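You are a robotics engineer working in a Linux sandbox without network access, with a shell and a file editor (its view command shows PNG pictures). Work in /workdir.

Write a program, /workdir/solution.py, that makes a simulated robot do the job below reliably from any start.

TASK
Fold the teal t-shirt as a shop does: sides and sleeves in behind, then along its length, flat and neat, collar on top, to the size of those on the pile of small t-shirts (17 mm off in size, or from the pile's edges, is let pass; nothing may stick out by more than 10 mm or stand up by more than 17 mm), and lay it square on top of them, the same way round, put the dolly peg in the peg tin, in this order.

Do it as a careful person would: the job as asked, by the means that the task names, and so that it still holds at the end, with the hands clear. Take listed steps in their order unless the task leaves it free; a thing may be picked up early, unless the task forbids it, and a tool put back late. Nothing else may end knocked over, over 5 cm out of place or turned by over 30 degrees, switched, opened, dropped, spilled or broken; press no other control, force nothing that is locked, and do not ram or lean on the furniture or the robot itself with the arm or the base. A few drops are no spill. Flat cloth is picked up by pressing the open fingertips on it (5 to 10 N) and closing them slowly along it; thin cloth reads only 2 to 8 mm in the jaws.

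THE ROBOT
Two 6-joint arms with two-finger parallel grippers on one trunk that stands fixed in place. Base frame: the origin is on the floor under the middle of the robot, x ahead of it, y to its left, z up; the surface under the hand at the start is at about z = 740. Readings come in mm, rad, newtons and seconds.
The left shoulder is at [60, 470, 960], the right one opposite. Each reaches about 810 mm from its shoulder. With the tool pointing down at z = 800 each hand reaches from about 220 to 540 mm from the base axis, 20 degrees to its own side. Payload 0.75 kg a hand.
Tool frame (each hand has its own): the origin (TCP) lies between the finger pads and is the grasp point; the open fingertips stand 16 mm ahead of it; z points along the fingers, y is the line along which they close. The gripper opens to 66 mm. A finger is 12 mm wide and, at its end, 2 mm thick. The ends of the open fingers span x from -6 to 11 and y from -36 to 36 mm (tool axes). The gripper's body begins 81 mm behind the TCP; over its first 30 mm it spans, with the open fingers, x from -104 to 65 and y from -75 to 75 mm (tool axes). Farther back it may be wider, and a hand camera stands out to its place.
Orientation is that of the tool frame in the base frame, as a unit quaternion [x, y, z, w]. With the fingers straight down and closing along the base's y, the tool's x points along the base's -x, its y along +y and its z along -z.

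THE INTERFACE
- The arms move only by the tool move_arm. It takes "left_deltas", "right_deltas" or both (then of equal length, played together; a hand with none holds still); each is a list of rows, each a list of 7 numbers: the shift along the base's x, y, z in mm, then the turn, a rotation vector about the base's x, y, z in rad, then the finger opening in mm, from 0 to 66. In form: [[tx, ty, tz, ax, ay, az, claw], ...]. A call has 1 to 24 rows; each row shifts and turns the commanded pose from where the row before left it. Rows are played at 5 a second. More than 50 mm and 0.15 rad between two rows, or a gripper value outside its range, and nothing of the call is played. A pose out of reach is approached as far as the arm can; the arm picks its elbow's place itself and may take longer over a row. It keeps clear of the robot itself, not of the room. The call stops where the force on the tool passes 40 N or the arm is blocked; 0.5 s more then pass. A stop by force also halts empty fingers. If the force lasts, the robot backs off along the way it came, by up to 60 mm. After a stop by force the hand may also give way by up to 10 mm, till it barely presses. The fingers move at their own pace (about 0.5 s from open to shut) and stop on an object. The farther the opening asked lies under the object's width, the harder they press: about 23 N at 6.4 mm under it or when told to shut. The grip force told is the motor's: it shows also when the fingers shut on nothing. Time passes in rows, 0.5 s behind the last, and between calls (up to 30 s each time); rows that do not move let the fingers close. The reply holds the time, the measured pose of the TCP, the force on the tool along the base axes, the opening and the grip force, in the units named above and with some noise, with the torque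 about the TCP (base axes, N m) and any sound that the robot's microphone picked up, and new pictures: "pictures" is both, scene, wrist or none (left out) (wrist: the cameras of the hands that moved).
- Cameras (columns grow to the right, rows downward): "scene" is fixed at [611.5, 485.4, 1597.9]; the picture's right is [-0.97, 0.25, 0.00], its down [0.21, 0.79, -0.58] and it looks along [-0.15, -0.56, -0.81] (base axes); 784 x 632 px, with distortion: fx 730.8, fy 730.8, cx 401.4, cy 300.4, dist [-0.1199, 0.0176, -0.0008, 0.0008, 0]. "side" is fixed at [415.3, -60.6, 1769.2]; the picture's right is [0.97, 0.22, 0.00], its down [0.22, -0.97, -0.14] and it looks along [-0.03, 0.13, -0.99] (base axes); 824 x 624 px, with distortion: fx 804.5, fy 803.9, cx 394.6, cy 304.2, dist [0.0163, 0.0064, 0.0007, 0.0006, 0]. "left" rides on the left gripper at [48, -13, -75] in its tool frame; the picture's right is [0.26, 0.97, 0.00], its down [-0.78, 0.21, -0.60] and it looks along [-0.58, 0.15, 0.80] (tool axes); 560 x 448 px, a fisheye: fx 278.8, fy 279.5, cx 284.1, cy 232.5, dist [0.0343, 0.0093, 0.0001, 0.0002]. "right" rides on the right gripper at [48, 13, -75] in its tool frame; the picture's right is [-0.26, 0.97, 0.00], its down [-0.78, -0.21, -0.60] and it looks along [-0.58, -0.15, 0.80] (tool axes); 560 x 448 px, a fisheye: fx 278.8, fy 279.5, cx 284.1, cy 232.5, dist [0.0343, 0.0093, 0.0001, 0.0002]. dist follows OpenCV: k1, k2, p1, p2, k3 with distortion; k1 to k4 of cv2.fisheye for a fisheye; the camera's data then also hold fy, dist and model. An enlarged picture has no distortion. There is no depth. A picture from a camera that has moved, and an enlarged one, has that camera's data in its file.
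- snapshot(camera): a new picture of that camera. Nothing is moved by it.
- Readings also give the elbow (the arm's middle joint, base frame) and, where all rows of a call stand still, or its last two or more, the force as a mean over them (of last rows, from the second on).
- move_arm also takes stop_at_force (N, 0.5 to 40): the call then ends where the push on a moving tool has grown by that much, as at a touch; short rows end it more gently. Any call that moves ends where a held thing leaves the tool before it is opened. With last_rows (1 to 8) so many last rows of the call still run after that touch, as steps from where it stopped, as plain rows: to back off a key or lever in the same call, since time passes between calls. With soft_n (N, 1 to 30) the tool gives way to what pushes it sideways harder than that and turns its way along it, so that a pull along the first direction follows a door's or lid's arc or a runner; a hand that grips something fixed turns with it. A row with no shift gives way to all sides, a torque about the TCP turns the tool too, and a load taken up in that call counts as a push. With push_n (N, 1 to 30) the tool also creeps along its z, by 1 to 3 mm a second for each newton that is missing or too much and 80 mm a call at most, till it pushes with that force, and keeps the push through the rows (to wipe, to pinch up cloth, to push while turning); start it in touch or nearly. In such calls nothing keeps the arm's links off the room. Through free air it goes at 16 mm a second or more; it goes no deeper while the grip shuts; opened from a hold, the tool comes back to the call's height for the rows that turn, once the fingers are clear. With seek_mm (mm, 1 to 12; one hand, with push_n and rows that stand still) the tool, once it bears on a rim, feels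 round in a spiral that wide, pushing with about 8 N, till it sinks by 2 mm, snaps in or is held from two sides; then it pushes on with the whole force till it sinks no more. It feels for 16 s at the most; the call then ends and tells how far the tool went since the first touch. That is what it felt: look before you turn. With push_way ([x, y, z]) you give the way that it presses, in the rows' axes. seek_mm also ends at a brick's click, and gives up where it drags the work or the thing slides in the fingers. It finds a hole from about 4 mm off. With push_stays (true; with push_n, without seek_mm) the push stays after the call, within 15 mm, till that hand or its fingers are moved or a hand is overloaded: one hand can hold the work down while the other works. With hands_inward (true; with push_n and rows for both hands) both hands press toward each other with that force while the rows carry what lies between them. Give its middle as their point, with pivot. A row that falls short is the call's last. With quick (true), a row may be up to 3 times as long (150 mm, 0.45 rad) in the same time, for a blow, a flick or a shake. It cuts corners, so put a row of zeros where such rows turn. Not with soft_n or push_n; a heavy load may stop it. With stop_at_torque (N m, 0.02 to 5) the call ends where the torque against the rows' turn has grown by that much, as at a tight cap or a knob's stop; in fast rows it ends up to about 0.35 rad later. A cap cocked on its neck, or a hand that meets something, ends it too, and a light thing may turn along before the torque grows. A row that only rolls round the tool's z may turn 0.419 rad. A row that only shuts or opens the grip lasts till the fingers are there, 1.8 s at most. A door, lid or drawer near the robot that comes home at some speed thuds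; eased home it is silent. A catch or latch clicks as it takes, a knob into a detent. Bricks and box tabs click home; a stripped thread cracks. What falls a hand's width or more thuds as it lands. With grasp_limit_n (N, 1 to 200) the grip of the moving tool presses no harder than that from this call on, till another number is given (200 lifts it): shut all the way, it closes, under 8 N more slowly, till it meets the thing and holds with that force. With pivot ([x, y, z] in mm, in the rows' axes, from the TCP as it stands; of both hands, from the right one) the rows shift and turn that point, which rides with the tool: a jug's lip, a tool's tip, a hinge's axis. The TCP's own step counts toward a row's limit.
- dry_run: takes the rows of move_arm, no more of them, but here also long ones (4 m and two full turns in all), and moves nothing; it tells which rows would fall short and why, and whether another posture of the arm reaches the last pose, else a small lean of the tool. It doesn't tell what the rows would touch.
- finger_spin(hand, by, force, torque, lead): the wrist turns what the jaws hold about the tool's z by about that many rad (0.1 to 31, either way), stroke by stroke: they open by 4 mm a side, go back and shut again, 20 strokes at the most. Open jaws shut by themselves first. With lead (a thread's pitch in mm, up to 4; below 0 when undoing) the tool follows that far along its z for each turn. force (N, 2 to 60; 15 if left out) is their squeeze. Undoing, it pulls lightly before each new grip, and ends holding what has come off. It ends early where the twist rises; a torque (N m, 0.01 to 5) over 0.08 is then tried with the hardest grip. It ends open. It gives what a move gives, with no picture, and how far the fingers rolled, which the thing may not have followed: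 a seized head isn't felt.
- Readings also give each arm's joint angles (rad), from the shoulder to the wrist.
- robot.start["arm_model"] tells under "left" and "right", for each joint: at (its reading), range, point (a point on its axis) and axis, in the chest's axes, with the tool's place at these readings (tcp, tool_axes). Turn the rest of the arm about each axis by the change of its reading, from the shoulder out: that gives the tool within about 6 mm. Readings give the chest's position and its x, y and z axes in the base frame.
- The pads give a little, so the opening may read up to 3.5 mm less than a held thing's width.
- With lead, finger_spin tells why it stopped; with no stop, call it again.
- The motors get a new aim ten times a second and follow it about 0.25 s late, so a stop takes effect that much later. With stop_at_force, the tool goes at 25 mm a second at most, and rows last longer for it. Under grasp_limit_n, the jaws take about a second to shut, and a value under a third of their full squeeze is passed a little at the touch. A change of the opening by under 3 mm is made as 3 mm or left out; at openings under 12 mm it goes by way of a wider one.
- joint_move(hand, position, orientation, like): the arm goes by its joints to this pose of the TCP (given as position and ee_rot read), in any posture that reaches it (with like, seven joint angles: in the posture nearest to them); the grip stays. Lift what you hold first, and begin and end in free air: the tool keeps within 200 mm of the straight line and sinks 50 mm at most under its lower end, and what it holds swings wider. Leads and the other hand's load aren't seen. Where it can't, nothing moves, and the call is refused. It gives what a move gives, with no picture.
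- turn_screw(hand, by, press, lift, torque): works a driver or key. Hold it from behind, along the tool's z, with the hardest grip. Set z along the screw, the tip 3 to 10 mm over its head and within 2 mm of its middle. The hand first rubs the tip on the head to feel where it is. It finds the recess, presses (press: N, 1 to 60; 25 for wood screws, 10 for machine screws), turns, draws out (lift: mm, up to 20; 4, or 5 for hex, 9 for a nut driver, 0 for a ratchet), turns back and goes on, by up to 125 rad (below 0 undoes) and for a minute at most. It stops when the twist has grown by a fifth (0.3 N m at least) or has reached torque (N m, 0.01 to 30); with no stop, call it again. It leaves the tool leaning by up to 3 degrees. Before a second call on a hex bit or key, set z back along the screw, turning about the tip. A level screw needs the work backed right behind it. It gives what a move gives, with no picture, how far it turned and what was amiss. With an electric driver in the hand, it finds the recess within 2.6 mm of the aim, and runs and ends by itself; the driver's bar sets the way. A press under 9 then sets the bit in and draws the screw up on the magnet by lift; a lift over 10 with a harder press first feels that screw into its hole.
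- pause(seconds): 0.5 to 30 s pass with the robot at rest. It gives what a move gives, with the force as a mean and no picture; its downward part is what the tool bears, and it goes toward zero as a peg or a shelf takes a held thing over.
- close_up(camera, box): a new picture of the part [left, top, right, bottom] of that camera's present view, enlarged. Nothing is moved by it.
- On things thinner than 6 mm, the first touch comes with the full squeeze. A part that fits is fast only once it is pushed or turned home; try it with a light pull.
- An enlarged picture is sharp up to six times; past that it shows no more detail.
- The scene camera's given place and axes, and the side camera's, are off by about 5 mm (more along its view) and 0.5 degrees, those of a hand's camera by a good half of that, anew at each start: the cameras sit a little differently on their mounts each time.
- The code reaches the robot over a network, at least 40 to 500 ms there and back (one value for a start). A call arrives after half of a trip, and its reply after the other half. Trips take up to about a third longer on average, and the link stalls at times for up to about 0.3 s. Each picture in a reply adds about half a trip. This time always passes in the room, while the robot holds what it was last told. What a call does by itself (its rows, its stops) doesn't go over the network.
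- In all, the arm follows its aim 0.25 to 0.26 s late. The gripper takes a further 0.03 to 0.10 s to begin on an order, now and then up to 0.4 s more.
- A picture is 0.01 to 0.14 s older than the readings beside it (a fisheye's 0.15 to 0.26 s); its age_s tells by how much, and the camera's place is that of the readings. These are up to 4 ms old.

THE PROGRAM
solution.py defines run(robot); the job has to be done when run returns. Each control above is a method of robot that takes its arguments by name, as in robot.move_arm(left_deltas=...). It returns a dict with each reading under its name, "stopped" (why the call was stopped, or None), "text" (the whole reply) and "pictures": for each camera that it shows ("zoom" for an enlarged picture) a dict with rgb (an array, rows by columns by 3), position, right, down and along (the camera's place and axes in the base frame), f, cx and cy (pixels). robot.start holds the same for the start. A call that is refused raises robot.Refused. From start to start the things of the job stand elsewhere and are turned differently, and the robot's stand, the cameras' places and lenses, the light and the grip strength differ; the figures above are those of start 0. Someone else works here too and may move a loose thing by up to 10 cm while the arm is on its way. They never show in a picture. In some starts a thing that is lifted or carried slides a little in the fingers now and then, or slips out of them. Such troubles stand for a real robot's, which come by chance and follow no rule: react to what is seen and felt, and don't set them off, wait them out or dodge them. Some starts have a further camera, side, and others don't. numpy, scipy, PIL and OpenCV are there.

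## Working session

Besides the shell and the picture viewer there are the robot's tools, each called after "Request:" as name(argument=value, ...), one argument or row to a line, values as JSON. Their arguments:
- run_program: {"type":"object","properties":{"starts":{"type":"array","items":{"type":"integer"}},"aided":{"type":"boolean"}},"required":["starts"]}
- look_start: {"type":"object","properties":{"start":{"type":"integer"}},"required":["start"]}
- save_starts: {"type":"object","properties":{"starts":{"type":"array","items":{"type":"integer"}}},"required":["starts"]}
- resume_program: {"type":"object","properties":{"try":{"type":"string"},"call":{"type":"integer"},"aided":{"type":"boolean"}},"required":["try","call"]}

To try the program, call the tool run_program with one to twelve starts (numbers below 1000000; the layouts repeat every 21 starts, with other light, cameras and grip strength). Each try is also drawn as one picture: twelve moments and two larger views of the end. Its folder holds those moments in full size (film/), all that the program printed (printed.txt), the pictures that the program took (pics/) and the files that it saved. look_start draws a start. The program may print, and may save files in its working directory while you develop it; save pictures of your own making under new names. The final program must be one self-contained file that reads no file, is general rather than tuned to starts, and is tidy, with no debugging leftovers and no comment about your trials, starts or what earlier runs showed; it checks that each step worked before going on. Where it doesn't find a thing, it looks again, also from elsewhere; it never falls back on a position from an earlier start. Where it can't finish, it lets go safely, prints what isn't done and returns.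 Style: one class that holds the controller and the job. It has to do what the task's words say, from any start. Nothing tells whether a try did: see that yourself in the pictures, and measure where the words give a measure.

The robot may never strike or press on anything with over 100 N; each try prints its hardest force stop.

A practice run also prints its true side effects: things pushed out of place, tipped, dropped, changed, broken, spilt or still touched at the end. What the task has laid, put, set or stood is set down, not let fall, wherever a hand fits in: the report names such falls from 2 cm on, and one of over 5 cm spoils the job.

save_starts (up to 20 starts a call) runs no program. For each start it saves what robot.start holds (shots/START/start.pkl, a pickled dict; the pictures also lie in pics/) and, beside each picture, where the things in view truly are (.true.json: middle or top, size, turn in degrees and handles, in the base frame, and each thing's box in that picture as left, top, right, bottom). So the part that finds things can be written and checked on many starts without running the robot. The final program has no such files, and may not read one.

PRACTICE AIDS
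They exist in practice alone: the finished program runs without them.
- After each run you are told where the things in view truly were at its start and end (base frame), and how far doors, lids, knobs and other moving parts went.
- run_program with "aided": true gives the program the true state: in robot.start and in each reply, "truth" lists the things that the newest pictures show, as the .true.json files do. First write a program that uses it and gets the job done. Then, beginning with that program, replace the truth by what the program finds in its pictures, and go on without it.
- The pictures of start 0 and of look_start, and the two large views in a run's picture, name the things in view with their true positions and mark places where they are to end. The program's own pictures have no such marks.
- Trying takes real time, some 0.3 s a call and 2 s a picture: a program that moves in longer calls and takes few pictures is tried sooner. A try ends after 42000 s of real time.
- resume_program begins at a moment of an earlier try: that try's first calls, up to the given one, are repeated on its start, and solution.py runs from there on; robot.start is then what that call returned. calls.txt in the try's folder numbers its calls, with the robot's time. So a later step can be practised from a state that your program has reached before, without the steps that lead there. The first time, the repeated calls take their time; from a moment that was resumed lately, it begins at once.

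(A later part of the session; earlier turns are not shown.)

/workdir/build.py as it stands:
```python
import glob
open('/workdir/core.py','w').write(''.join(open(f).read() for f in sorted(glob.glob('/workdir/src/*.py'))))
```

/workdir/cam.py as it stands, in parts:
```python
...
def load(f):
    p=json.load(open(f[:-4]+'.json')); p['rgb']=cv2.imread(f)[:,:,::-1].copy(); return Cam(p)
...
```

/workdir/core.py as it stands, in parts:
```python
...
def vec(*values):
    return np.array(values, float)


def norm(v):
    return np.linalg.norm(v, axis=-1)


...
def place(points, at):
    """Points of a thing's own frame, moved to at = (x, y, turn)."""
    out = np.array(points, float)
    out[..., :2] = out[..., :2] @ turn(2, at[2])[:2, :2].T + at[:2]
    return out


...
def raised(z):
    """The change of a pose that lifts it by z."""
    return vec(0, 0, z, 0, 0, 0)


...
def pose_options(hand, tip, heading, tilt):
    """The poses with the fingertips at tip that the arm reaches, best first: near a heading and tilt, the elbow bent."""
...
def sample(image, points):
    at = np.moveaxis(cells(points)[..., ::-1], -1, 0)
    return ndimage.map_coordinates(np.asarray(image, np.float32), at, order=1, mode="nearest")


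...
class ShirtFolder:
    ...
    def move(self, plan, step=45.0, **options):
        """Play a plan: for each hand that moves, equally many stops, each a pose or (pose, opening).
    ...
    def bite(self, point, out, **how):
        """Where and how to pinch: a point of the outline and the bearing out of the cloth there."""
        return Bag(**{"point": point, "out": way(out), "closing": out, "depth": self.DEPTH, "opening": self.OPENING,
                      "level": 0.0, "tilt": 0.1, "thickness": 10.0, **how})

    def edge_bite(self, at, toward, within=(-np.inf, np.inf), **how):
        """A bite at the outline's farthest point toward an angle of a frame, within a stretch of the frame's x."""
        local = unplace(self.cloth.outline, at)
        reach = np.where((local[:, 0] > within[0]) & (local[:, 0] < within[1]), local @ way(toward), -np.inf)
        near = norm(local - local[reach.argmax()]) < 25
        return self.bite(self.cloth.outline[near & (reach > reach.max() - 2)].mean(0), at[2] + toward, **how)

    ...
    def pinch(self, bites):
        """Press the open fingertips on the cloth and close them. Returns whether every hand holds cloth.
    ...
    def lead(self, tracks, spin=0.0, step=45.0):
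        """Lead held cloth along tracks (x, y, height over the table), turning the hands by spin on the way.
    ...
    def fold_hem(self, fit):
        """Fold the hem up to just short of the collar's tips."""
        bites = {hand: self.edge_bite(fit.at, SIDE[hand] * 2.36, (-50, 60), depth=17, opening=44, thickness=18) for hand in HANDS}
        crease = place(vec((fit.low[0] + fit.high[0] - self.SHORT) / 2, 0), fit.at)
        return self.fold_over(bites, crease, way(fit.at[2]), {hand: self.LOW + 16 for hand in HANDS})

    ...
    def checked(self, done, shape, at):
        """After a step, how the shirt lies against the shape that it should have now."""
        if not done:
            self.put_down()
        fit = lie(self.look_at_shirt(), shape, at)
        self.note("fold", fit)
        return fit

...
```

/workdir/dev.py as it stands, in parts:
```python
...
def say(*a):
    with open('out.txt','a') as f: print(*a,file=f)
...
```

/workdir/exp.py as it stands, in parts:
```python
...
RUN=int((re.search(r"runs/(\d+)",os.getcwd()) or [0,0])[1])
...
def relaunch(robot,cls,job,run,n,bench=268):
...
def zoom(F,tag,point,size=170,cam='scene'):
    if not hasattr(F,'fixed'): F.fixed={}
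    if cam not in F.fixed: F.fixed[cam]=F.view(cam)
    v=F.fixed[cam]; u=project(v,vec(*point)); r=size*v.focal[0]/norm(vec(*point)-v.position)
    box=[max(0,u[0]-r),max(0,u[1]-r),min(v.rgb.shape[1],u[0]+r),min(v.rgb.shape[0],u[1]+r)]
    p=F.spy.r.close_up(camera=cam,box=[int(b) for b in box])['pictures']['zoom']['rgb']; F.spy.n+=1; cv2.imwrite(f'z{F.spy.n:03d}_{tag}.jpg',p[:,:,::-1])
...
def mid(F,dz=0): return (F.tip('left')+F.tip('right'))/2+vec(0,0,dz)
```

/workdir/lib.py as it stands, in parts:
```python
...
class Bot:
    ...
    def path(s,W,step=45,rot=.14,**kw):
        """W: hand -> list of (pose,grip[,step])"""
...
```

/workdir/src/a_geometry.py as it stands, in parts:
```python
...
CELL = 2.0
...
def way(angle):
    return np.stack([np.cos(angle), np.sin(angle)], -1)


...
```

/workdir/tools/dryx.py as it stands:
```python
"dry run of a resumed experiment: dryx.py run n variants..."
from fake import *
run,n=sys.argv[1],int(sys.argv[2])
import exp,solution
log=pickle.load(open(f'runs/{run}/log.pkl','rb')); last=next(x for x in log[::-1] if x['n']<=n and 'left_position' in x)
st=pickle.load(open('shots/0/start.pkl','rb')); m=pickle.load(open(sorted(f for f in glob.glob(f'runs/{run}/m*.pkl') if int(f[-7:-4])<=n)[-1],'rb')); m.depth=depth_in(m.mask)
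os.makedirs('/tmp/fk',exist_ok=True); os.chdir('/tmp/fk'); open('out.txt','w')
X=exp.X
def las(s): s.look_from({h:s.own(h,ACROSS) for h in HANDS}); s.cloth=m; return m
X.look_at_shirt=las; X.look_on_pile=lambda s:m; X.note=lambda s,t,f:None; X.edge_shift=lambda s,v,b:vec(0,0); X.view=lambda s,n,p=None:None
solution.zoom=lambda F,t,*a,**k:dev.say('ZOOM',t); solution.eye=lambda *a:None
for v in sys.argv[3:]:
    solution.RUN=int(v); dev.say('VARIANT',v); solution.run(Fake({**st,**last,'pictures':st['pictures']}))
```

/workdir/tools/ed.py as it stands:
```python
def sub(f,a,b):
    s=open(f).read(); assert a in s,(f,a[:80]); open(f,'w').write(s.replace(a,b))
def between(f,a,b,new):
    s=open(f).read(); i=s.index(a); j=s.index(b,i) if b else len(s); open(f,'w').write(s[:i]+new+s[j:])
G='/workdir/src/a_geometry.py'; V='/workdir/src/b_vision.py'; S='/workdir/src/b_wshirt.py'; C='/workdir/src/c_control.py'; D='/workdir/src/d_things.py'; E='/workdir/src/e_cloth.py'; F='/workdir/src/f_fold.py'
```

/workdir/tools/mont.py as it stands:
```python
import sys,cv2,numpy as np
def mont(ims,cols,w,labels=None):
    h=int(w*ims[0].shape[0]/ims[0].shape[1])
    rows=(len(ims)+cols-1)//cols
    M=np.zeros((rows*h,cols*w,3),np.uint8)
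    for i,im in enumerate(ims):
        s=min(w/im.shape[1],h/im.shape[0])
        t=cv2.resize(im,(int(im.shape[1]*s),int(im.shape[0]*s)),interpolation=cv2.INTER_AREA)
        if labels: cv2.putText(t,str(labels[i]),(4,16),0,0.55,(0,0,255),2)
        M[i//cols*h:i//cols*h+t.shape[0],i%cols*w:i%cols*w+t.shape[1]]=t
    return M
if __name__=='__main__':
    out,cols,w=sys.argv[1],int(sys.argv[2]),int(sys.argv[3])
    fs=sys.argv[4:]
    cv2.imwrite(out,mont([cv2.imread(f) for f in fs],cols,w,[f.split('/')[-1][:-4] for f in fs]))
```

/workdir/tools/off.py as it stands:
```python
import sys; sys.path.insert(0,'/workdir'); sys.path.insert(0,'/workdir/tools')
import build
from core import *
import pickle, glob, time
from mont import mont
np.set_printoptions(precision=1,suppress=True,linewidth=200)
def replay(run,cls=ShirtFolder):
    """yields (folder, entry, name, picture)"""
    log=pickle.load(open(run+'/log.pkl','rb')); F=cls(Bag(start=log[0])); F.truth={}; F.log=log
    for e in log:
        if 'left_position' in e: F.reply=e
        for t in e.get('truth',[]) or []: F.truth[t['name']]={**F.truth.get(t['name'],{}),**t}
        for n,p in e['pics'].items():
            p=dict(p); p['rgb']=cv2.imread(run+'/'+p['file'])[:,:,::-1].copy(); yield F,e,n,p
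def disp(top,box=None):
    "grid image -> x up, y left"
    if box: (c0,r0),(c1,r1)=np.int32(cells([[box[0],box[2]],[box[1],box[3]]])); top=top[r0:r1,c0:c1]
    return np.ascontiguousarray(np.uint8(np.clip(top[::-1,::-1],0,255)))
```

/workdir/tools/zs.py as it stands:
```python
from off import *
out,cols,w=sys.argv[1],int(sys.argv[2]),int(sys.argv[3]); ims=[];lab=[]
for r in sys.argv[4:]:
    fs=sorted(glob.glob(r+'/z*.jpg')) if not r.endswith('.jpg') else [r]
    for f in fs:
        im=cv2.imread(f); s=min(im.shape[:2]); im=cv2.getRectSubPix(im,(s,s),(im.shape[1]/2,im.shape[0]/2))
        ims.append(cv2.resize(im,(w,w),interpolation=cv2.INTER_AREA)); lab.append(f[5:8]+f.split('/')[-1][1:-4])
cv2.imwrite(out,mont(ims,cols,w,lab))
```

View /workdir/a.png

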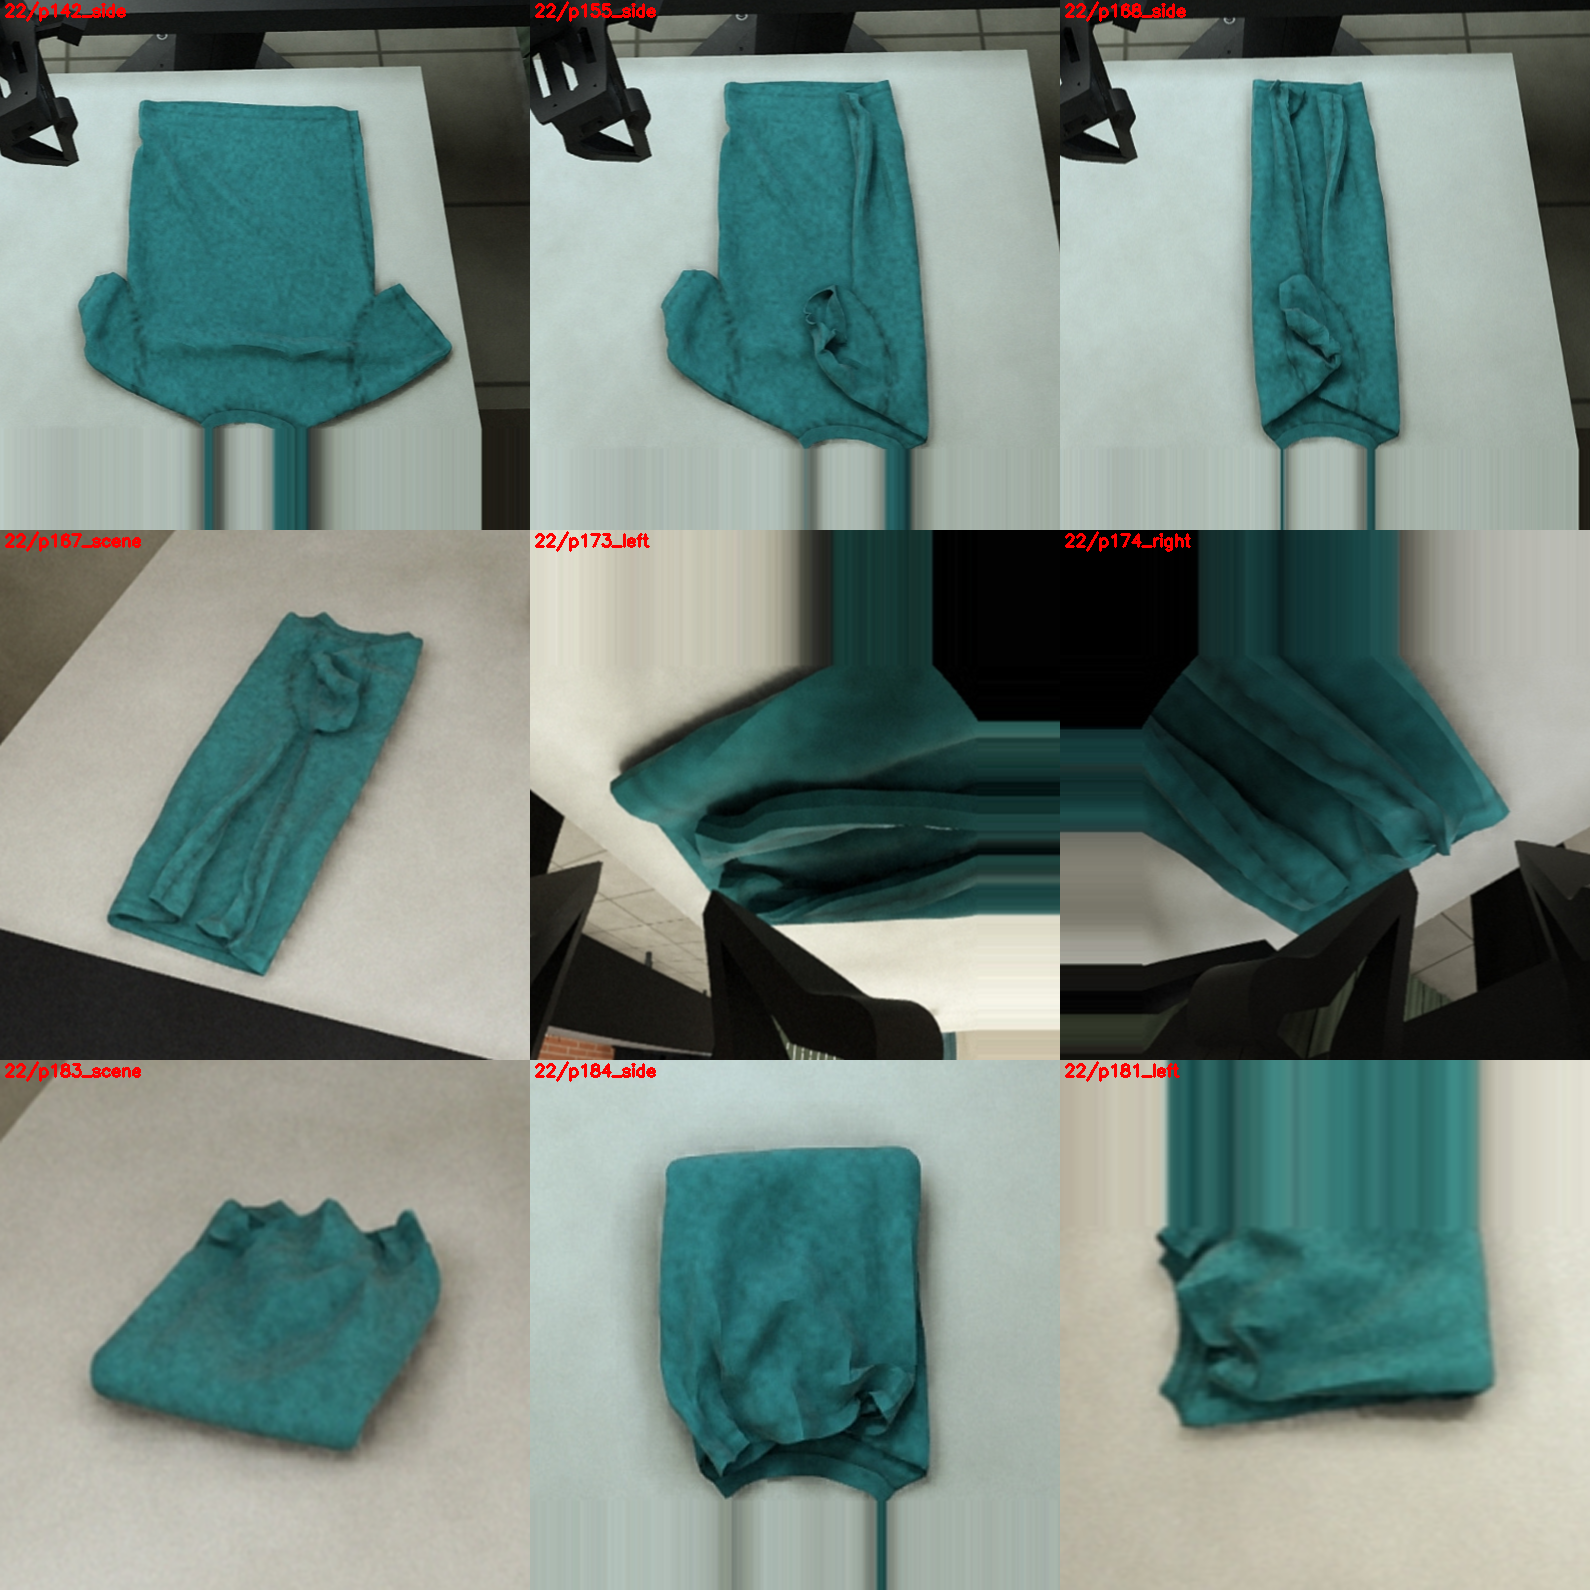

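```bash
cd /workdir && cat > solution.py <<'E'
import sys; sys.path.insert(0,'/workdir')
from exp import *
class Y(X):
    def fold_over(s,bites,crease,inward,landing):
        H,part,stroke,sink,small=s.how.pop(0); say('HOW',H,part,stroke,sink,small)
        if small:
            for b in bites.values(): b.depth-=5; b.opening-=10
        if not s.pinch(bites): return False
        tracks={}
        for h,b in bites.items():
            R=(crease-b.mapped)@inward; last=np.pi-np.arcsin(min(H/(s.ARCH*R),.8)); say(h,'R',R)
            tracks[h]=[vec(*(b.held+inward*R*(1-np.cos(a))),s.ARCH*R*np.sin(a)+landing[h]*min(a/1.5,1)) for a in np.arange(1,7)*last/6]
        if not s.lead(tracks,step=30): return False
        zoom(s,'held',mid(s),200)
        plan={}
        for h in bites:
            p=s.arms[h].pose; goal=None
            for k in np.arange(stroke,0,-5):
                tip=p[:3]+vec(*(k*inward),-sink); o=next(pose_options(h,tip,*p[3:5]),None)
                if o: goal=o.pose; break
            say(h,'stroke',k); plan[h]=[(None,part),goal,goal+raised(50)]
        s.move(plan,step=20)
        return True
    def fold_side(s,at,hand,half,landing):
        side,other=SIDE[hand],HANDS[hand=='left']
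        bites={hand:s.edge_bite(at,side*1.4,(180,360)),other:s.edge_bite(at,side*1.9,(-50,60))}
        bites[other].point=bites[other].point+10*way(at[2])
        return s.fold_over(bites,place(vec(0,side*half),at),-side*way(at[2]+np.pi/2),{hand:s.LOW+landing,other:s.LOW+4})
AIR=(24,40,45,0,0); RUB=(0,11,55,0,0); SMALL=(0,11,50,0,1); AIR2=(40,60,20,0,0)
def job(F):
    F.how=[[AIR,RUB,RUB],[RUB,AIR,AIR]][RUN%2]
    fit=F.checked(True,SHIRT,vec(278,0,0)); at=fit.at
    for hand,shape,landing in(('left',HALF_DONE,6),('right',STRIP,14)):
        fit=F.checked(F.fold_side(at,hand,HALF_FOLDED+10,landing),shape,at); at=fit.at
        zoom(F,hand,vec(470,0,750),230); zoom(F,hand,vec(470,0,750),230,'side')
    fit=F.checked(F.fold_hem(fit),FOLDED,vec(*place(vec(fit.high[0]-110,0),at),at[2]))
    zoom(F,'hem',vec(580,0,750),150); zoom(F,'hem',vec(560,0,750),150,'side')
def run(robot): relaunch(robot,Y,job,'015_start22',142)
E
python tools/dryx.py 015_start22 142 20 21; grep -v "look_from\|ZOOM" /tmp/fk/out.txt | cut -c1-170 | head -40
```

```text
^^^^^^^^^^^^^^^^^^^^^^^^^^^^^^^^^^^^^^^^^^^^^^
  File "/workdir/solution.py", line 21, in fold_over
    say(h,'stroke',k); plan[h]=[(None,part),goal,goal+raised(50)]
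                                                 ~~~~^~~~~~~~~~~
TypeError: unsupported operand type(s) for +: 'NoneType' and 'float'

VARIANT 20
HOW 24 40 45 0 0
#144 pinch/travel t=5.6 real=0 l:[610. 211. 754.] t0.2 e=[  5.   4. -38.] Fz=3 g=36.0 r:[321. 129. 750.] t0.6 e=[  5.  -4. -37.] Fz=3 g=36.0
#145 fold_over/pinch t=6.9 real=0 l:[608. 211. 752.] t0.2 e=[3. 5. 8.] Fz=52 g=36.0 r:[322. 134. 743.] t0.6 e=[6. 1. 4.] Fz=38 g=36.0
#146 fold_over/pinch t=7.6 real=0 l:[608. 211. 752.] t0.2 e=[3. 5. 8.] Fz=52 g=3 r:[322. 134. 743.] t0.6 e=[6. 1. 4.] Fz=38 g=3
left R 122.60177261032766
right R 27.691470428966667
#147 fold_over/lead t=10.9 real=0 l:[598. -38. 756.] t0.8 e=[  8.   2. -30.] Fz=3 g=3 r:[328.  85. 771.] t0.7 e=[ 7.  5. -2.] Fz=3 g=3
left stroke 10
right stroke 45
#148 fold_side/fold_over t=13.0 real=0 l:[596. -55. 837.] t0.9 e=[ 7. -5.  1.] Fz=3 g=40.0 r:[330.  38. 822.] t0.7 e=[11.  3. -1.] Fz=3 g=40.0
HOW 0 11 55 0 0
#150 pinch/travel t=21.8 real=0 l:[ 301. -140.  758.] t0.6 e=[  4.   3. -34.] Fz=3 g=36.0 r:[ 558. -224.  761.] t0.1 e=[  2.  -4. -26.] Fz=3 g=36.0
#151 fold_over/pinch t=23.1 real=0 l:[ 302. -144.  755.] t0.6 e=[ 5. -1. 11.] Fz=43 g=36.0 r:[ 557. -225.  743.] t0.1 e=[ 1. -4.  4.] Fz=35 g=36.0
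#152 fold_over/pinch t=23.8 real=0 l:[ 302. -144.  755.] t0.6 e=[ 5. -1. 11.] Fz=43 g=3 r:[ 557. -225.  743.] t0.1 e=[ 1. -4.  4.] Fz=35 g=3
right R 103.44702347998435
left R 35.55727336251132
#153 fold_over/lead t=26.9 real=0 l:[312. -60. 754.] t0.7 e=[ 3.  4. -6.] Fz=27 g=3 r:[568. -13. 742.] t0.7 e=[  3.  -5. -23.] Fz=9 g=3
right stroke 55
left stroke 55
#154 fold_side/fold_over t=28.8 real=0 l:[322. -11. 810.] t0.7 e=[10. -2. -0.] Fz=3 g=11.0 r:[573.  51. 821.] t0.9 e=[5. 4. 6.] Fz=3 g=11.0
HOW 0 11 55 0 0
#156 pinch/travel t=38.0 real=0 l:[384. 167. 988.] t0.1 e=[ 77.  37. 188.] Fz=3 g=36.0 r:[ 372. -170.  989.] t0.1 e=[ 89. -34. 194.] Fz=3 g=36.0
#157 pinch/travel t=42.7 real=0 l:[307. 130. 782.] t0.1 e=[  0.   0. -18.] Fz=3 g=36.0 r:[ 283. -136.  778.] t0.1 e=[  1.  -0. -17.] Fz=3 g=36.0
#158 fold_over/pinch t=44.2 real=0 l:[306. 132. 749.] t0.1 e=[-0.  1.  5.] Fz=28 g=44.0 r:[ 283. -137.  743.] t0.1 e=[ 0. -1.  4.] Fz=26 g=44.0
#159 fold_over/pinch t=44.9 real=0 l:[306. 132. 749.] t0.1 e=[-0.  1.  5.] Fz=28 g=3 r:[ 283. -137.  743.] t0.1 e=[ 0. -1.  4.] Fz=26 g=3
left R 148.660466275168
right R 189.1109040800838
#160 fold_over/lead t=48.6 real=0 l:[491. 133. 871.] t0.8 e=[-121.  -10.   99.] Fz=3 g=3 r:[ 515. -111.  896.] t0.9 e=[-154.   -8.  129.] Fz=3 g=3
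#161 fold_over/lead t=52.3 real=0 l:[618. 142. 754.] t0.8 e=[  6.  -0. -18.] Fz=3 g=3 r:[ 669. -102.  743.] t0.9 e=[  1.   2. -24.] Fz=3 g=3
left stroke 55
right stroke 25
#162 fold_hem/fold_over t=54.4 real=0 l:[674. 146. 829.] t0.9 e=[ 6. -0.  7.] Fz=3 g=11.0 r:[698. -97. 824.] t0.9 e=[5. 5. 7.] Fz=3 g=11.0
VARIANT 21
HOW 0 11 55 0 0
#144 pinch/travel t=5.6 real=0 l:[610. 211. 754.] t0.2 e=[  5.   4. -38.] Fz=3 g=36.0 r:[321. 129. 750.] t0.6 e=[  5.  -4. -37.] Fz=3 g=36.0
#145 fold_over/pinch t=6.9 real=0 l:[608. 211. 752.] t0.2 e=[3. 5. 8.] Fz=52 g=36.0 r:[322. 134. 743.] t0.6 e=[6. 1. 4.] Fz=38 g=36.0
#146 fold_over/pinch t=7.6 real=0 l:[608. 211. 752.] t0.2 e=[3. 5. 8.] Fz=52 g=3 r:[322. 134. 743.] t0.6 e=[6. 1. 4.] Fz=38 g=3
left R 122.60177261032766
right R 27.691470428966667
```

```bash
cd /workdir && python - <<'E'
import sys; sys.path.insert(0,'tools')
from ed import *
f='solution.py'
sub(f,"goal=None\n","goal=p\n")
sub(f,"""        bites[other].point=bites[other].point+10*way(at[2])
""","""        line=s.cloth.outline
        for h,d,out in((hand,28,1.85),(other,-10,1.7)):
            i=norm(line-bites[h].point).argmin(); bites[h]=s.bite(line[(i+int(side*d/CELL))%len(line)],at[2]+side*out)
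""")
E
python tools/dryx.py 015_start22 142 20 21; grep "stroke\| R \|JOINT\|Error" /tmp/fk/out.txt | cut -c1-170 | tr '\n' ';'
```

```text
left R 110.84671896934009;right R 27.946319197864714;left stroke 35;right stroke 45;right R 99.07617989958332;left R 36.21163615917385;right stroke 55;left stroke 55;left R 148.6772700612632;right R 189.35245265656275;left stroke 55;right stroke 25;left R 110.84671896934009;right R 27.946319197864714;left stroke 10;right stroke 55;right R 99.07617989958331;left R 36.21163615917371;right stroke 45;left stroke 45;left R 148.67727006126302;right R 189.14485253883888;left stroke 45;right stroke 40;
```

Request:
resume_program(
  try="015_start22",
  call=142,
  aided=true,
)

```text
start 22: the program ran to its end; ended at 364 s after 58 calls; force stops 0; side effects: none; picture: runs/020_start22/film.png
truly, at the start (base frame, mm): teal t-shirt middle [397.0, -360.0, 766.0], its own corners (two of the hem, then the upper outer ends) [[414.0, -366.0, 741.0], [379.0, -309.0, 741.0], [357.0, -274.0, 745.0], [464.0, -432.0, 741.0]], the middle of its top edge [394.0, -245.0, 741.0], 24% lying open; dolly peg middle [321.0, -199.0, 747.0], turned -173.0 degrees; peg tin top [542.0, -46.0, 744.0], turned -109.0 degrees; peg tin middle [542.0, -46.0, 765.0], turned -109.0 degrees; folded orange t-shirt middle [374.0, -682.0, 792.0], turned -95.0 degrees; folded grey t-shirt middle [385.0, -688.0, 771.0], turned -94.0 degrees; folded yellow t-shirt middle [379.0, -684.0, 750.0], turned -96.0 degrees
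truly, at the end (base frame, mm): teal t-shirt middle [565.0, -8.0, 754.0], its own corners (two of the hem, then the upper outer ends) [[672.0, -45.0, 745.0], [651.0, 14.0, 746.0], [579.0, -62.0, 753.0], [597.0, 18.0, 757.0]], the middle of its top edge [675.0, -34.0, 742.0], 25% lying open; dolly peg middle [718.0, -417.0, 747.0], turned -104.0 degrees; peg tin top [802.0, -258.0, 744.0], turned -90.0 degrees
```

Request:
resume_program(
  try="015_start22",
  call=142,
  aided=true,
)

```text
start 22: the program ran to its end; ended at 341 s after 55 calls; force stops 0; side effects: none; picture: runs/021_start22/film.png
truly, at the start (base frame, mm): teal t-shirt middle [397.0, -360.0, 766.0], its own corners (two of the hem, then the upper outer ends) [[414.0, -366.0, 741.0], [379.0, -309.0, 741.0], [357.0, -274.0, 745.0], [464.0, -432.0, 741.0]], the middle of its top edge [394.0, -245.0, 741.0], 24% lying open; dolly peg middle [321.0, -199.0, 747.0], turned -173.0 degrees; peg tin top [542.0, -46.0, 744.0], turned -109.0 degrees; peg tin middle [542.0, -46.0, 765.0], turned -109.0 degrees; folded orange t-shirt middle [374.0, -682.0, 792.0], turned -95.0 degrees; folded grey t-shirt middle [385.0, -688.0, 771.0], turned -94.0 degrees; folded yellow t-shirt middle [379.0, -684.0, 750.0], turned -96.0 degrees
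truly, at the end (base frame, mm): teal t-shirt middle [566.0, -25.0, 755.0], its own corners (two of the hem, then the upper outer ends) [[691.0, -91.0, 760.0], [644.0, -11.0, 758.0], [574.0, -91.0, 747.0], [592.0, -39.0, 761.0]], the middle of its top edge [677.0, -32.0, 742.0], 25% lying open; dolly peg middle [718.0, -417.0, 747.0], turned -104.0 degrees; peg tin top [802.0, -258.0, 744.0], turned -90.0 degrees
```

```bash
cd /workdir; for r in 020 021; do grep -v "look_from\|pinch/travel" runs/${r}_start22/out.txt | cut -c1-170; done; rm -f a.png; python tools/zs.py a.png 5 380 runs/020_start22 runs/021_start22
```

```text
==  fold n=147 area=137896 hid=0.00 duck=0 [[269.0, -143.0, 742.0], [292.0, 135.0, 753.0], [615.0, 218.0, 749.0], [580.0, -205.0, 741.0]] [687.0, -29.0, 742.0] 0.95 765.0
FIT fold [278.1  -1.5] -4 0.939 [  -1.4 -216.8] [417.8 243.7]
HOW 24 40 45 0 0
#151 fold_over/pinch t=275.0 real=4 l:[593. 203. 750.] t0.2 e=[-0.  1.  6.] Fz=12 g=35.7 r:[309. 137. 746.] t0.6 e=[1. 3. 7.] Fz=8 g=36.0
#152 fold_over/pinch t=280.6 real=33 l:[595. 201. 750.] t0.2 e=[ 2. -2.  6.] Fz=8 g=5.2 r:[309. 138. 746.] t0.6 e=[1. 5. 7.] Fz=7 g=3.5
left R 105.45496791100251
right R 29.475088715955987
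#153 fold_over/lead t=283.9 real=23 l:[579. -12. 784.] t0.8 e=[-3.  1. -2.] Fz=3 g=2.8 r:[307.  79. 778.] t0.8 e=[ 0. -1.  1.] Fz=-5 g=3.5
left stroke 45
right stroke 45
#156 fold_side/fold_over t=286.6 real=11 l:[580. -57. 836.] t1.0 e=[ 1.  1. -0.] Fz=-6 g=39.5 r:[304.  33. 825.] t0.7 e=[ 0. -2. -2.] Fz=-6 g=40.6
==  fold n=161 area=109232 hid=0.00 duck=0 [[262.0, -134.0, 742.0], [296.0, 37.0, 756.0], [594.0, -52.0, 762.0], [573.0, -202.0, 741.0]] [685.0, -20.0, 742.0] 0.75 774.0
FIT fold [270.3   9.3] -3 0.940 [  -0.4 -220.9] [421.2  98.3]
HOW 0 11 55 0 0
#168 fold_over/pinch t=299.8 real=7 l:[ 289. -141.  754.] t0.5 e=[ 1. -3. 10.] Fz=9 g=35.7 r:[ 567. -215.  743.] t0.1 e=[-1. -1.  1.] Fz=5 g=36.0
#169 fold_over/pinch t=300.6 real=11 r:[ 569. -214.  742.] t0.1 e=[ 0. -0.  6.] Fz=11 g=35.7
#170 fold_over/pinch t=301.7 real=14 l:[ 291. -142.  754.] t0.5 e=[ 2. -4. 10.] Fz=9 g=2.8 r:[ 570. -213.  742.] t0.1 e=[2. 1. 5.] Fz=10 g=3.1
right R 92.68122280873871
left R 34.533415149782385
#171 fold_over/lead t=305.0 real=44 l:[294. -63. 759.] t0.7 e=[-2. -1. -1.] Fz=3 g=2.8 r:[582. -21. 760.] t0.7 e=[-0. -2. -3.] Fz=3 g=3.1
right stroke 50
left stroke 55
#173 fold_side/fold_over t=312.0 real=67 l:[299.  -6. 809.] t0.7 e=[ 1.  2. -1.] Fz=-5 g=10.8 r:[584.  30. 815.] t0.9 e=[-0. -0.  1.] Fz=-6 g=11.2
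==  fold n=178 area=66516 hid=0.00 duck=0 [[276.0, 5.0, 754.0], [292.0, 20.0, 753.0], [587.0, -63.0, 756.0], [597.0, 13.0, 762.0]] [683.0, -33.0, 742.0] 0.47 781.0
FIT fold [262.8  11.4] -5 0.850 [ -0.9 -84.4] [426.7  83.8]
HOW 0 11 55 0 0
#187 fold_over/pinch t=340.6 real=6 l:[277.  59. 756.] t0.6 e=[ 3. -4. 12.] Fz=17 g=43.4 r:[268. -45. 743.] t0.1 e=[1. 1. 5.] Fz=11 g=43.4
#188 fold_over/pinch t=346.2 real=47 l:[279.  54. 757.] t0.6 e=[ 5. -9. 13.] Fz=13 g=3.8 r:[268. -43. 743.] t0.1 e=[1. 3. 5.] Fz=10 g=4.2
left R 180.5237100538796
right R 185.05520425484838
#189 fold_over/lead t=350.4 real=47 l:[466.  34. 914.] t0.8 e=[-176.   13.  142.] Fz=1 g=3.8 r:[464. -54. 913.] t0.9 e=[-179.   17.  147.] Fz=0 g=3.8
#190 fold_over/lead t=354.5 real=55 l:[636.  18. 780.] t0.8 e=[-6. -2.  8.] Fz=8 g=3.8 r:[641. -70. 776.] t0.9 e=[-2.  1. 10.] Fz=-7 g=3.8
    !! ["left hand out of reach, approached as far as the arm can: row 16 (row 16: the arm can't take that pose from this posture; short by 5.0 mm and 0.105 rad)"]
#191 fold_over/lead t=355.8 real=17 l:[639.  17. 763.] t0.8 e=[-3. -3. -9.] Fz=5 g=3.8 r:[643. -68. 778.] t0.9 e=[-0.  3. 12.] Fz=4 g=3.8
left stroke 5
right stroke 25
#193 fold_hem/fold_over t=358.1 real=18 l:[637.  20. 810.] t0.8 e=[ -5.  -0. -12.] Fz=-6 g=10.8 r:[667. -70. 828.] t0.9 e=[-1.  3. 12.] Fz=-7 g=10.8
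==  fold n=198 area=33580 hid=0.00 duck=0 [[672.0, -45.0, 745.0], [651.0, 14.0, 746.0], [579.0, -62.0, 753.0], [597.0, 18.0, 757.0]] [675.0, -34.0, 742.0] 0.25 784.0
FIT fold [579.2  -5.4] -6 0.900 [-104.8  -86.9] [108.2  87.9]
==  fold n=147 area=137944 hid=0.00 duck=0 [[269.0, -143.0, 742.0], [292.0, 135.0, 753.0], [615.0, 218.0, 749.0], [580.0, -205.0, 741.0]] [687.0, -29.0, 742.0] 0.95 765.0
FIT fold [278.3  -1.6] -4 0.939 [  -1.5 -216.7] [417.6 244. ]
HOW 0 11 55 0 0
#151 fold_over/pinch t=275.1 real=4 l:[594. 201. 750.] t0.2 e=[ 2. -1.  6.] Fz=10 g=35.7 r:[309. 137. 746.] t0.6 e=[1. 3. 7.] Fz=9 g=36.0
#152 fold_over/pinch t=276.7 real=10 l:[595. 200. 750.] t0.2 e=[ 2. -1.  6.] Fz=10 g=2.8 r:[309. 139. 746.] t0.6 e=[1. 5. 7.] Fz=7 g=3.1
left R 103.83685775349196
right R 29.40161519367479
#153 fold_over/lead t=280.1 real=21 l:[582. -15. 762.] t0.7 e=[-1.  1.  0.] Fz=5 g=2.8 r:[307.  67. 759.] t0.7 e=[ 1. -1.  0.] Fz=4 g=3.1
left stroke 20
right stroke 55
#156 fold_side/fold_over t=283.5 real=16 l:[581. -35. 812.] t0.9 e=[-1.  1.  0.] Fz=-7 g=10.8 r:[303.  11. 809.] t0.6 e=[ 1. -2.  1.] Fz=-4 g=11.5
==  fold n=161 area=102288 hid=0.00 duck=0 [[263.0, -135.0, 742.0], [294.0, 10.0, 767.0], [582.0, -74.0, 755.0], [574.0, -202.0, 741.0]] [686.0, -18.0, 742.0] 0.7 779.0
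FIT fold [268.1  -3.4] -2 0.918 [  -1.4 -213.9] [424.3  92.1]
HOW 24 40 45 0 0
#168 fold_over/pinch t=297.0 real=5 l:[ 288. -142.  753.] t0.4 e=[ 1. -4.  9.] Fz=9 g=35.7 r:[ 570. -215.  743.] t0.1 e=[-1. -2.  0.] Fz=6 g=36.0
#169 fold_over/pinch t=297.9 real=6 r:[ 570. -215.  742.] t0.1 e=[-1. -2.  5.] Fz=9 g=36.0
#170 fold_over/pinch t=299.1 real=11 l:[ 289. -142.  754.] t0.4 e=[ 2. -4. 10.] Fz=8 g=2.8 r:[ 571. -214.  742.] t0.1 e=[-0. -1.  5.] Fz=9 g=3.1
right R 86.99087318198355
left R 22.556809150133642
#171 fold_over/lead t=302.4 real=23 l:[290. -97. 775.] t0.6 e=[-1. -1.  1.] Fz=-6 g=2.8 r:[578. -36. 787.] t0.6 e=[ 0.  0. -1.] Fz=3 g=3.1
right stroke 45
left stroke 45
#173 fold_side/fold_over t=305.0 real=14 l:[293. -50. 825.] t0.6 e=[1. 0. 1.] Fz=-6 g=39.5 r:[579.   7. 835.] t0.9 e=[-1. -1. -3.] Fz=-6 g=40.2
==  fold n=178 area=69012 hid=0.00 duck=0 [[269.0, -69.0, 754.0], [284.0, -1.0, 766.0], [576.0, -90.0, 751.0], [591.0, -42.0, 765.0]] [679.0, -32.0, 742.0] 0.49 784.0
FIT fold [259.2 -17.7] -1 0.888 [ -0.  -88.1] [427.7  89.5]
HOW 24 40 45 0 0
#185 fold_over/pinch t=324.3 real=5 l:[269.  30. 751.] t0.1 e=[-1. -3.  7.] Fz=10 g=43.4 r:[275. -88. 747.] t0.7 e=[2. 3. 9.] Fz=16 g=43.8
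#186 fold_over/pinch t=325.5 real=11 l:[270.  29. 751.] t0.1 e=[-0. -4.  7.] Fz=13 g=3.8 r:[278. -85. 747.] t0.7 e=[5. 6. 9.] Fz=11 g=3.1
left R 184.75284550795007
right R 183.17918458873305
#187 fold_over/lead t=329.2 real=28 l:[427.  19. 908.] t1.0 e=[-218.    4.  112.] Fz=0 g=3.8 r:[432. -82. 908.] t0.9 e=[-216.    3.  117.] Fz=0 g=3.1
#188 fold_over/lead t=332.8 real=34 l:[644.  15. 797.] t1.0 e=[-1.  0.  1.] Fz=6 g=3.8 r:[647. -84. 790.] t0.9 e=[-1.  1. -1.] Fz=4 g=3.1
left stroke 10
right stroke 45
#190 fold_hem/fold_over t=335.3 real=13 l:[654.  15. 843.] t0.9 e=[-1. -0. -3.] Fz=-5 g=39.5 r:[692. -85. 841.] t1.0 e=[-1.  1.  0.] Fz=-7 g=39.9
==  fold n=195 area=33652 hid=0.00 duck=0 [[691.0, -91.0, 760.0], [644.0, -11.0, 758.0], [574.0, -91.0, 747.0], [592.0, -39.0, 761.0]] [677.0, -32.0, 742.0] 0.25 790.0
FIT fold [582.6 -23.9] -2 0.890 [-103.8  -87.3] [111.6  90.6]
```

View /workdir/a.png

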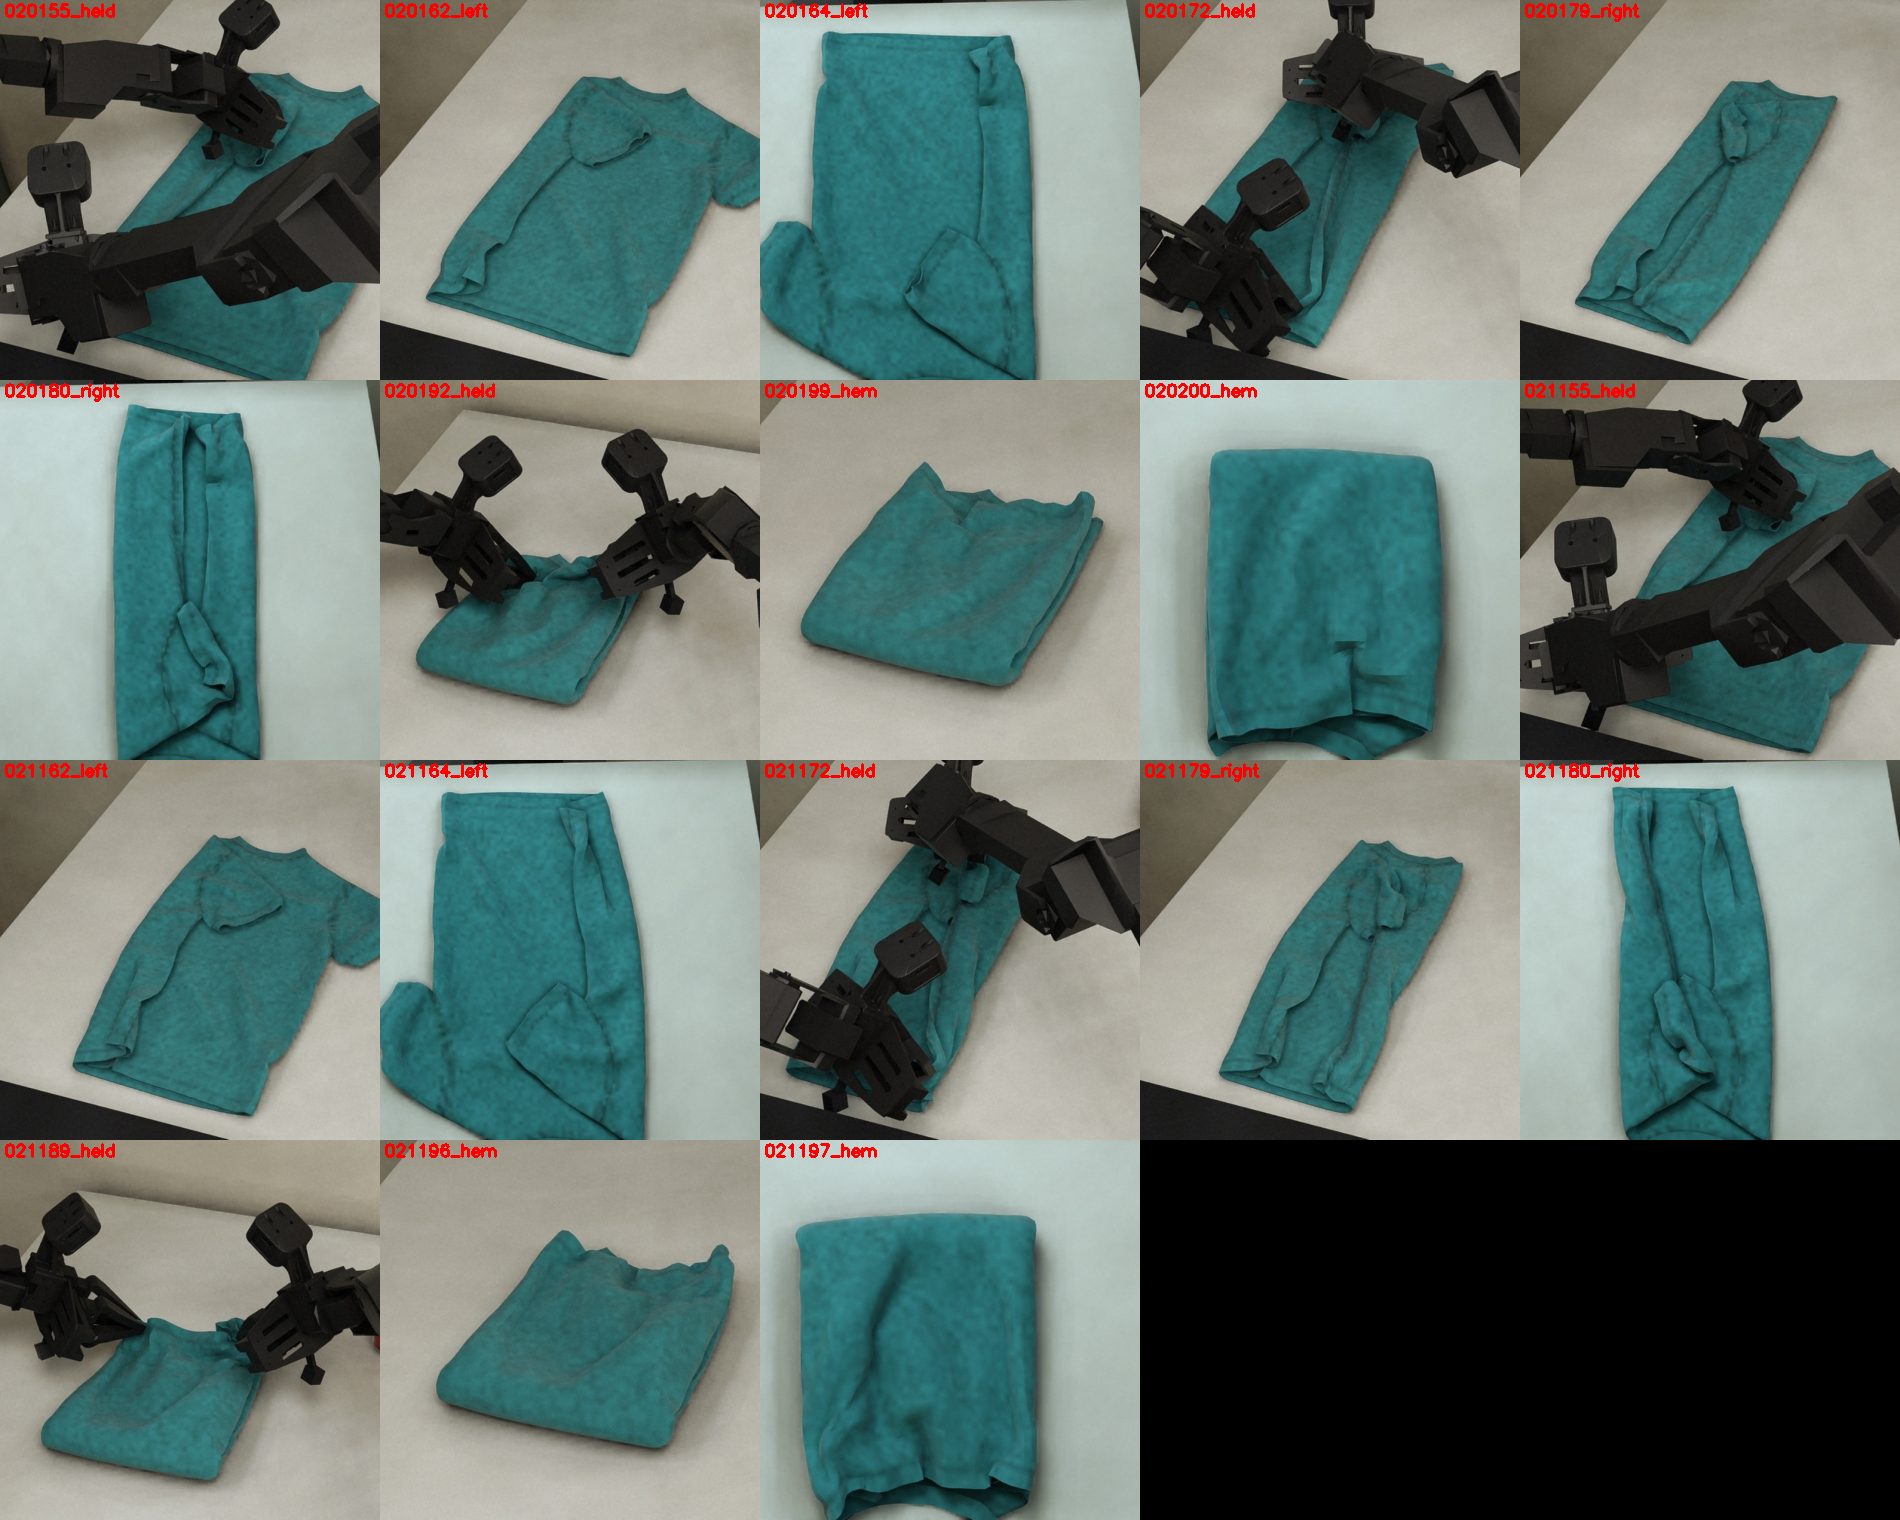

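```bash
cd /workdir && cat > tools/wid.py <<'E'
from off import *
for r in sys.argv[1:]:
    for f in sorted(glob.glob(r+'/m[0-9]*.pkl')):
        c=pickle.load(open(f,'rb'))
        if c.tag!='fold' or c.area<50000: continue
        o=c.outline; x0=o[:,0].min(); s=''
        for x in (20,80,150,220,330,385):
            n=o[abs(o[:,0]-x0-x)<4,1]
            if len(n): s+=f' | {n.max():4.0f} {n.min():4.0f} ={np.ptp(n):3.0f}'
        print(r[-11:],c.n,f'{x0:.0f}',s)
E
python tools/wid.py runs/020_start22 runs/021_start22; python - <<'E'
import sys; sys.path.insert(0,'/workdir/tools')
from off import *
L=pickle.load(open('layouts.pkl','rb'))
for k,l in L.items():
    b=next(x for x in np.arange(200,800,2) if sample(l.room,place([(0,150),(0,-150)],vec(x,0,0))).min()>0)
    print(k,'edge',b,'heap',l.cloth.centre.round(),{n:np.round(a*vec(1,1,57.3)).tolist() for n,a in l.things.items()})
E
```

```text
020_start22 147 270  |  140 -156 =296 |  148 -161 =309 |  146 -170 =316 |  144 -172 =316 |  221 -228 =449 |  143 -166 =309
020_start22 161 264  |   92 -146 =238 |  100 -151 =251 |  100 -158 =258 |   95 -160 =255 |   83 -220 =303 |   79 -157 =236
020_start22 178 256  |   78  -64 =142 |   84  -78 =162 |   82  -86 =168 |   76  -88 =164 |   64  -90 =154 |   62  -92 =154
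021_start22 147 270  |  140 -156 =296 |  148 -161 =309 |  146 -170 =316 |  144 -172 =316 |  222 -228 =449 |  142 -167 =309
021_start22 161 264  |   60 -146 =206 |   70 -151 =221 |   78 -159 =237 |   82 -160 =242 |   74 -220 =294 |   67 -153 =221
021_start22 178 258  |   46 -104 =150 |   55 -106 =161 |   64  -98 =162 |   68 -104 =172 |   60 -110 =170 |   52 -108 =160
0 edge 282 heap [ 544. -141.] {'tin': [668.0, 120.0, 175.0], 'peg': [373.0, -13.0, 127.0], 'pile': [527.0, -535.0, 26.0]}
1 edge 222 heap [ 393. -357.] {'tin': [543.0, -46.0, 161.0], 'peg': [320.0, -198.0, 97.0], 'pile': [365.0, -684.0, -4.0]}
2 edge 234 heap [ 387. -319.] {'tin': [474.0, -37.0, -0.0], 'peg': [285.0, 24.0, 51.0], 'pile': [365.0, -731.0, -28.0]}
3 edge 282 heap [ 492. -305.] {'tin': [482.0, 104.0, 134.0], 'peg': [489.0, -51.0, 15.0], 'pile': [548.0, -650.0, 29.0]}
4 edge 224 heap [ 439. -165.] {'tin': [405.0, 161.0, 29.0], 'peg': [240.0, 80.0, 70.0], 'pile': [460.0, -585.0, 25.0]}
5 edge 228 heap [ 335. -168.] {'tin': [475.0, 115.0, 182.0], 'peg': [329.0, 32.0, 70.0], 'pile': [508.0, -670.0, 24.0]}
6 edge 226 heap [ 489. -133.] {'tin': [656.0, 102.0, 157.0], 'peg': [293.0, 23.0, 112.0], 'pile': [531.0, -505.0, -20.0]}
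7 edge 270 heap [516. -89.] {'tin': [586.0, 202.0, 166.0], 'peg': [337.0, 139.0, 56.0], 'pile': [499.0, -620.0, 26.0]}
8 edge 274 heap [ 551. -114.] {'tin': [552.0, 131.0, 11.0], 'peg': [347.0, 37.0, 47.0], 'pile': [535.0, -686.0, 4.0]}
9 edge 228 heap [ 478. -225.] {'tin': [565.0, 56.0, 34.0], 'peg': [411.0, 149.0, 127.0], 'pile': [512.0, -641.0, -27.0]}
10 edge 230 heap [ 402. -198.] {'tin': [545.0, 60.0, 26.0], 'peg': [352.0, 101.0, 36.0], 'pile': [372.0, -622.0, 21.0]}
11 edge 224 heap [ 503. -184.] {'tin': [490.0, 85.0, 162.0], 'peg': [329.0, 35.0, 35.0], 'pile': [486.0, -647.0, -8.0]}
12 edge 232 heap [408. -38.] {'tin': [579.0, 231.0, 3.0], 'peg': [338.0, 233.0, 91.0], 'pile': [524.0, -570.0, 22.0]}
13 edge 384 heap [510.  46.] {'tin': [290.0, 257.0, 26.0], 'peg': [242.0, 95.0, 131.0], 'pile': [725.0, -253.0, 40.0]}
14 edge 226 heap [ 500. -238.] {'tin': [474.0, 8.0, 6.0], 'peg': [298.0, -87.0, 46.0], 'pile': [432.0, -632.0, 8.0]}
15 edge 226 heap [ 408. -176.] {'tin': [565.0, 150.0, 31.0], 'peg': [280.0, 101.0, 99.0], 'pile': [453.0, -594.0, 16.0]}
16 edge 234 heap [ 493. -256.] {'tin': [560.0, 17.0, 11.0], 'peg': [337.0, -76.0, 109.0], 'pile': [431.0, -753.0, 24.0]}
17 edge 276 heap [ 545. -213.] {'tin': [553.0, 51.0, 181.0], 'peg': [366.0, 104.0, 24.0], 'pile': [606.0, -603.0, 21.0]}
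18 edge 228 heap [ 448. -185.] {'tin': [429.0, 152.0, 5.0], 'peg': [294.0, 41.0, 68.0], 'pile': [360.0, -629.0, 23.0]}
19 edge 220 heap [ 432. -155.] {'tin': [503.0, 176.0, 4.0], 'peg': [320.0, 69.0, 121.0], 'pile': [535.0, -494.0, 6.0]}
20 edge 230 heap [ 416. -265.] {'tin': [595.0, -131.0, 16.0], 'peg': [413.0, 24.0, 70.0], 'pile': [350.0, -707.0, 6.0]}
```

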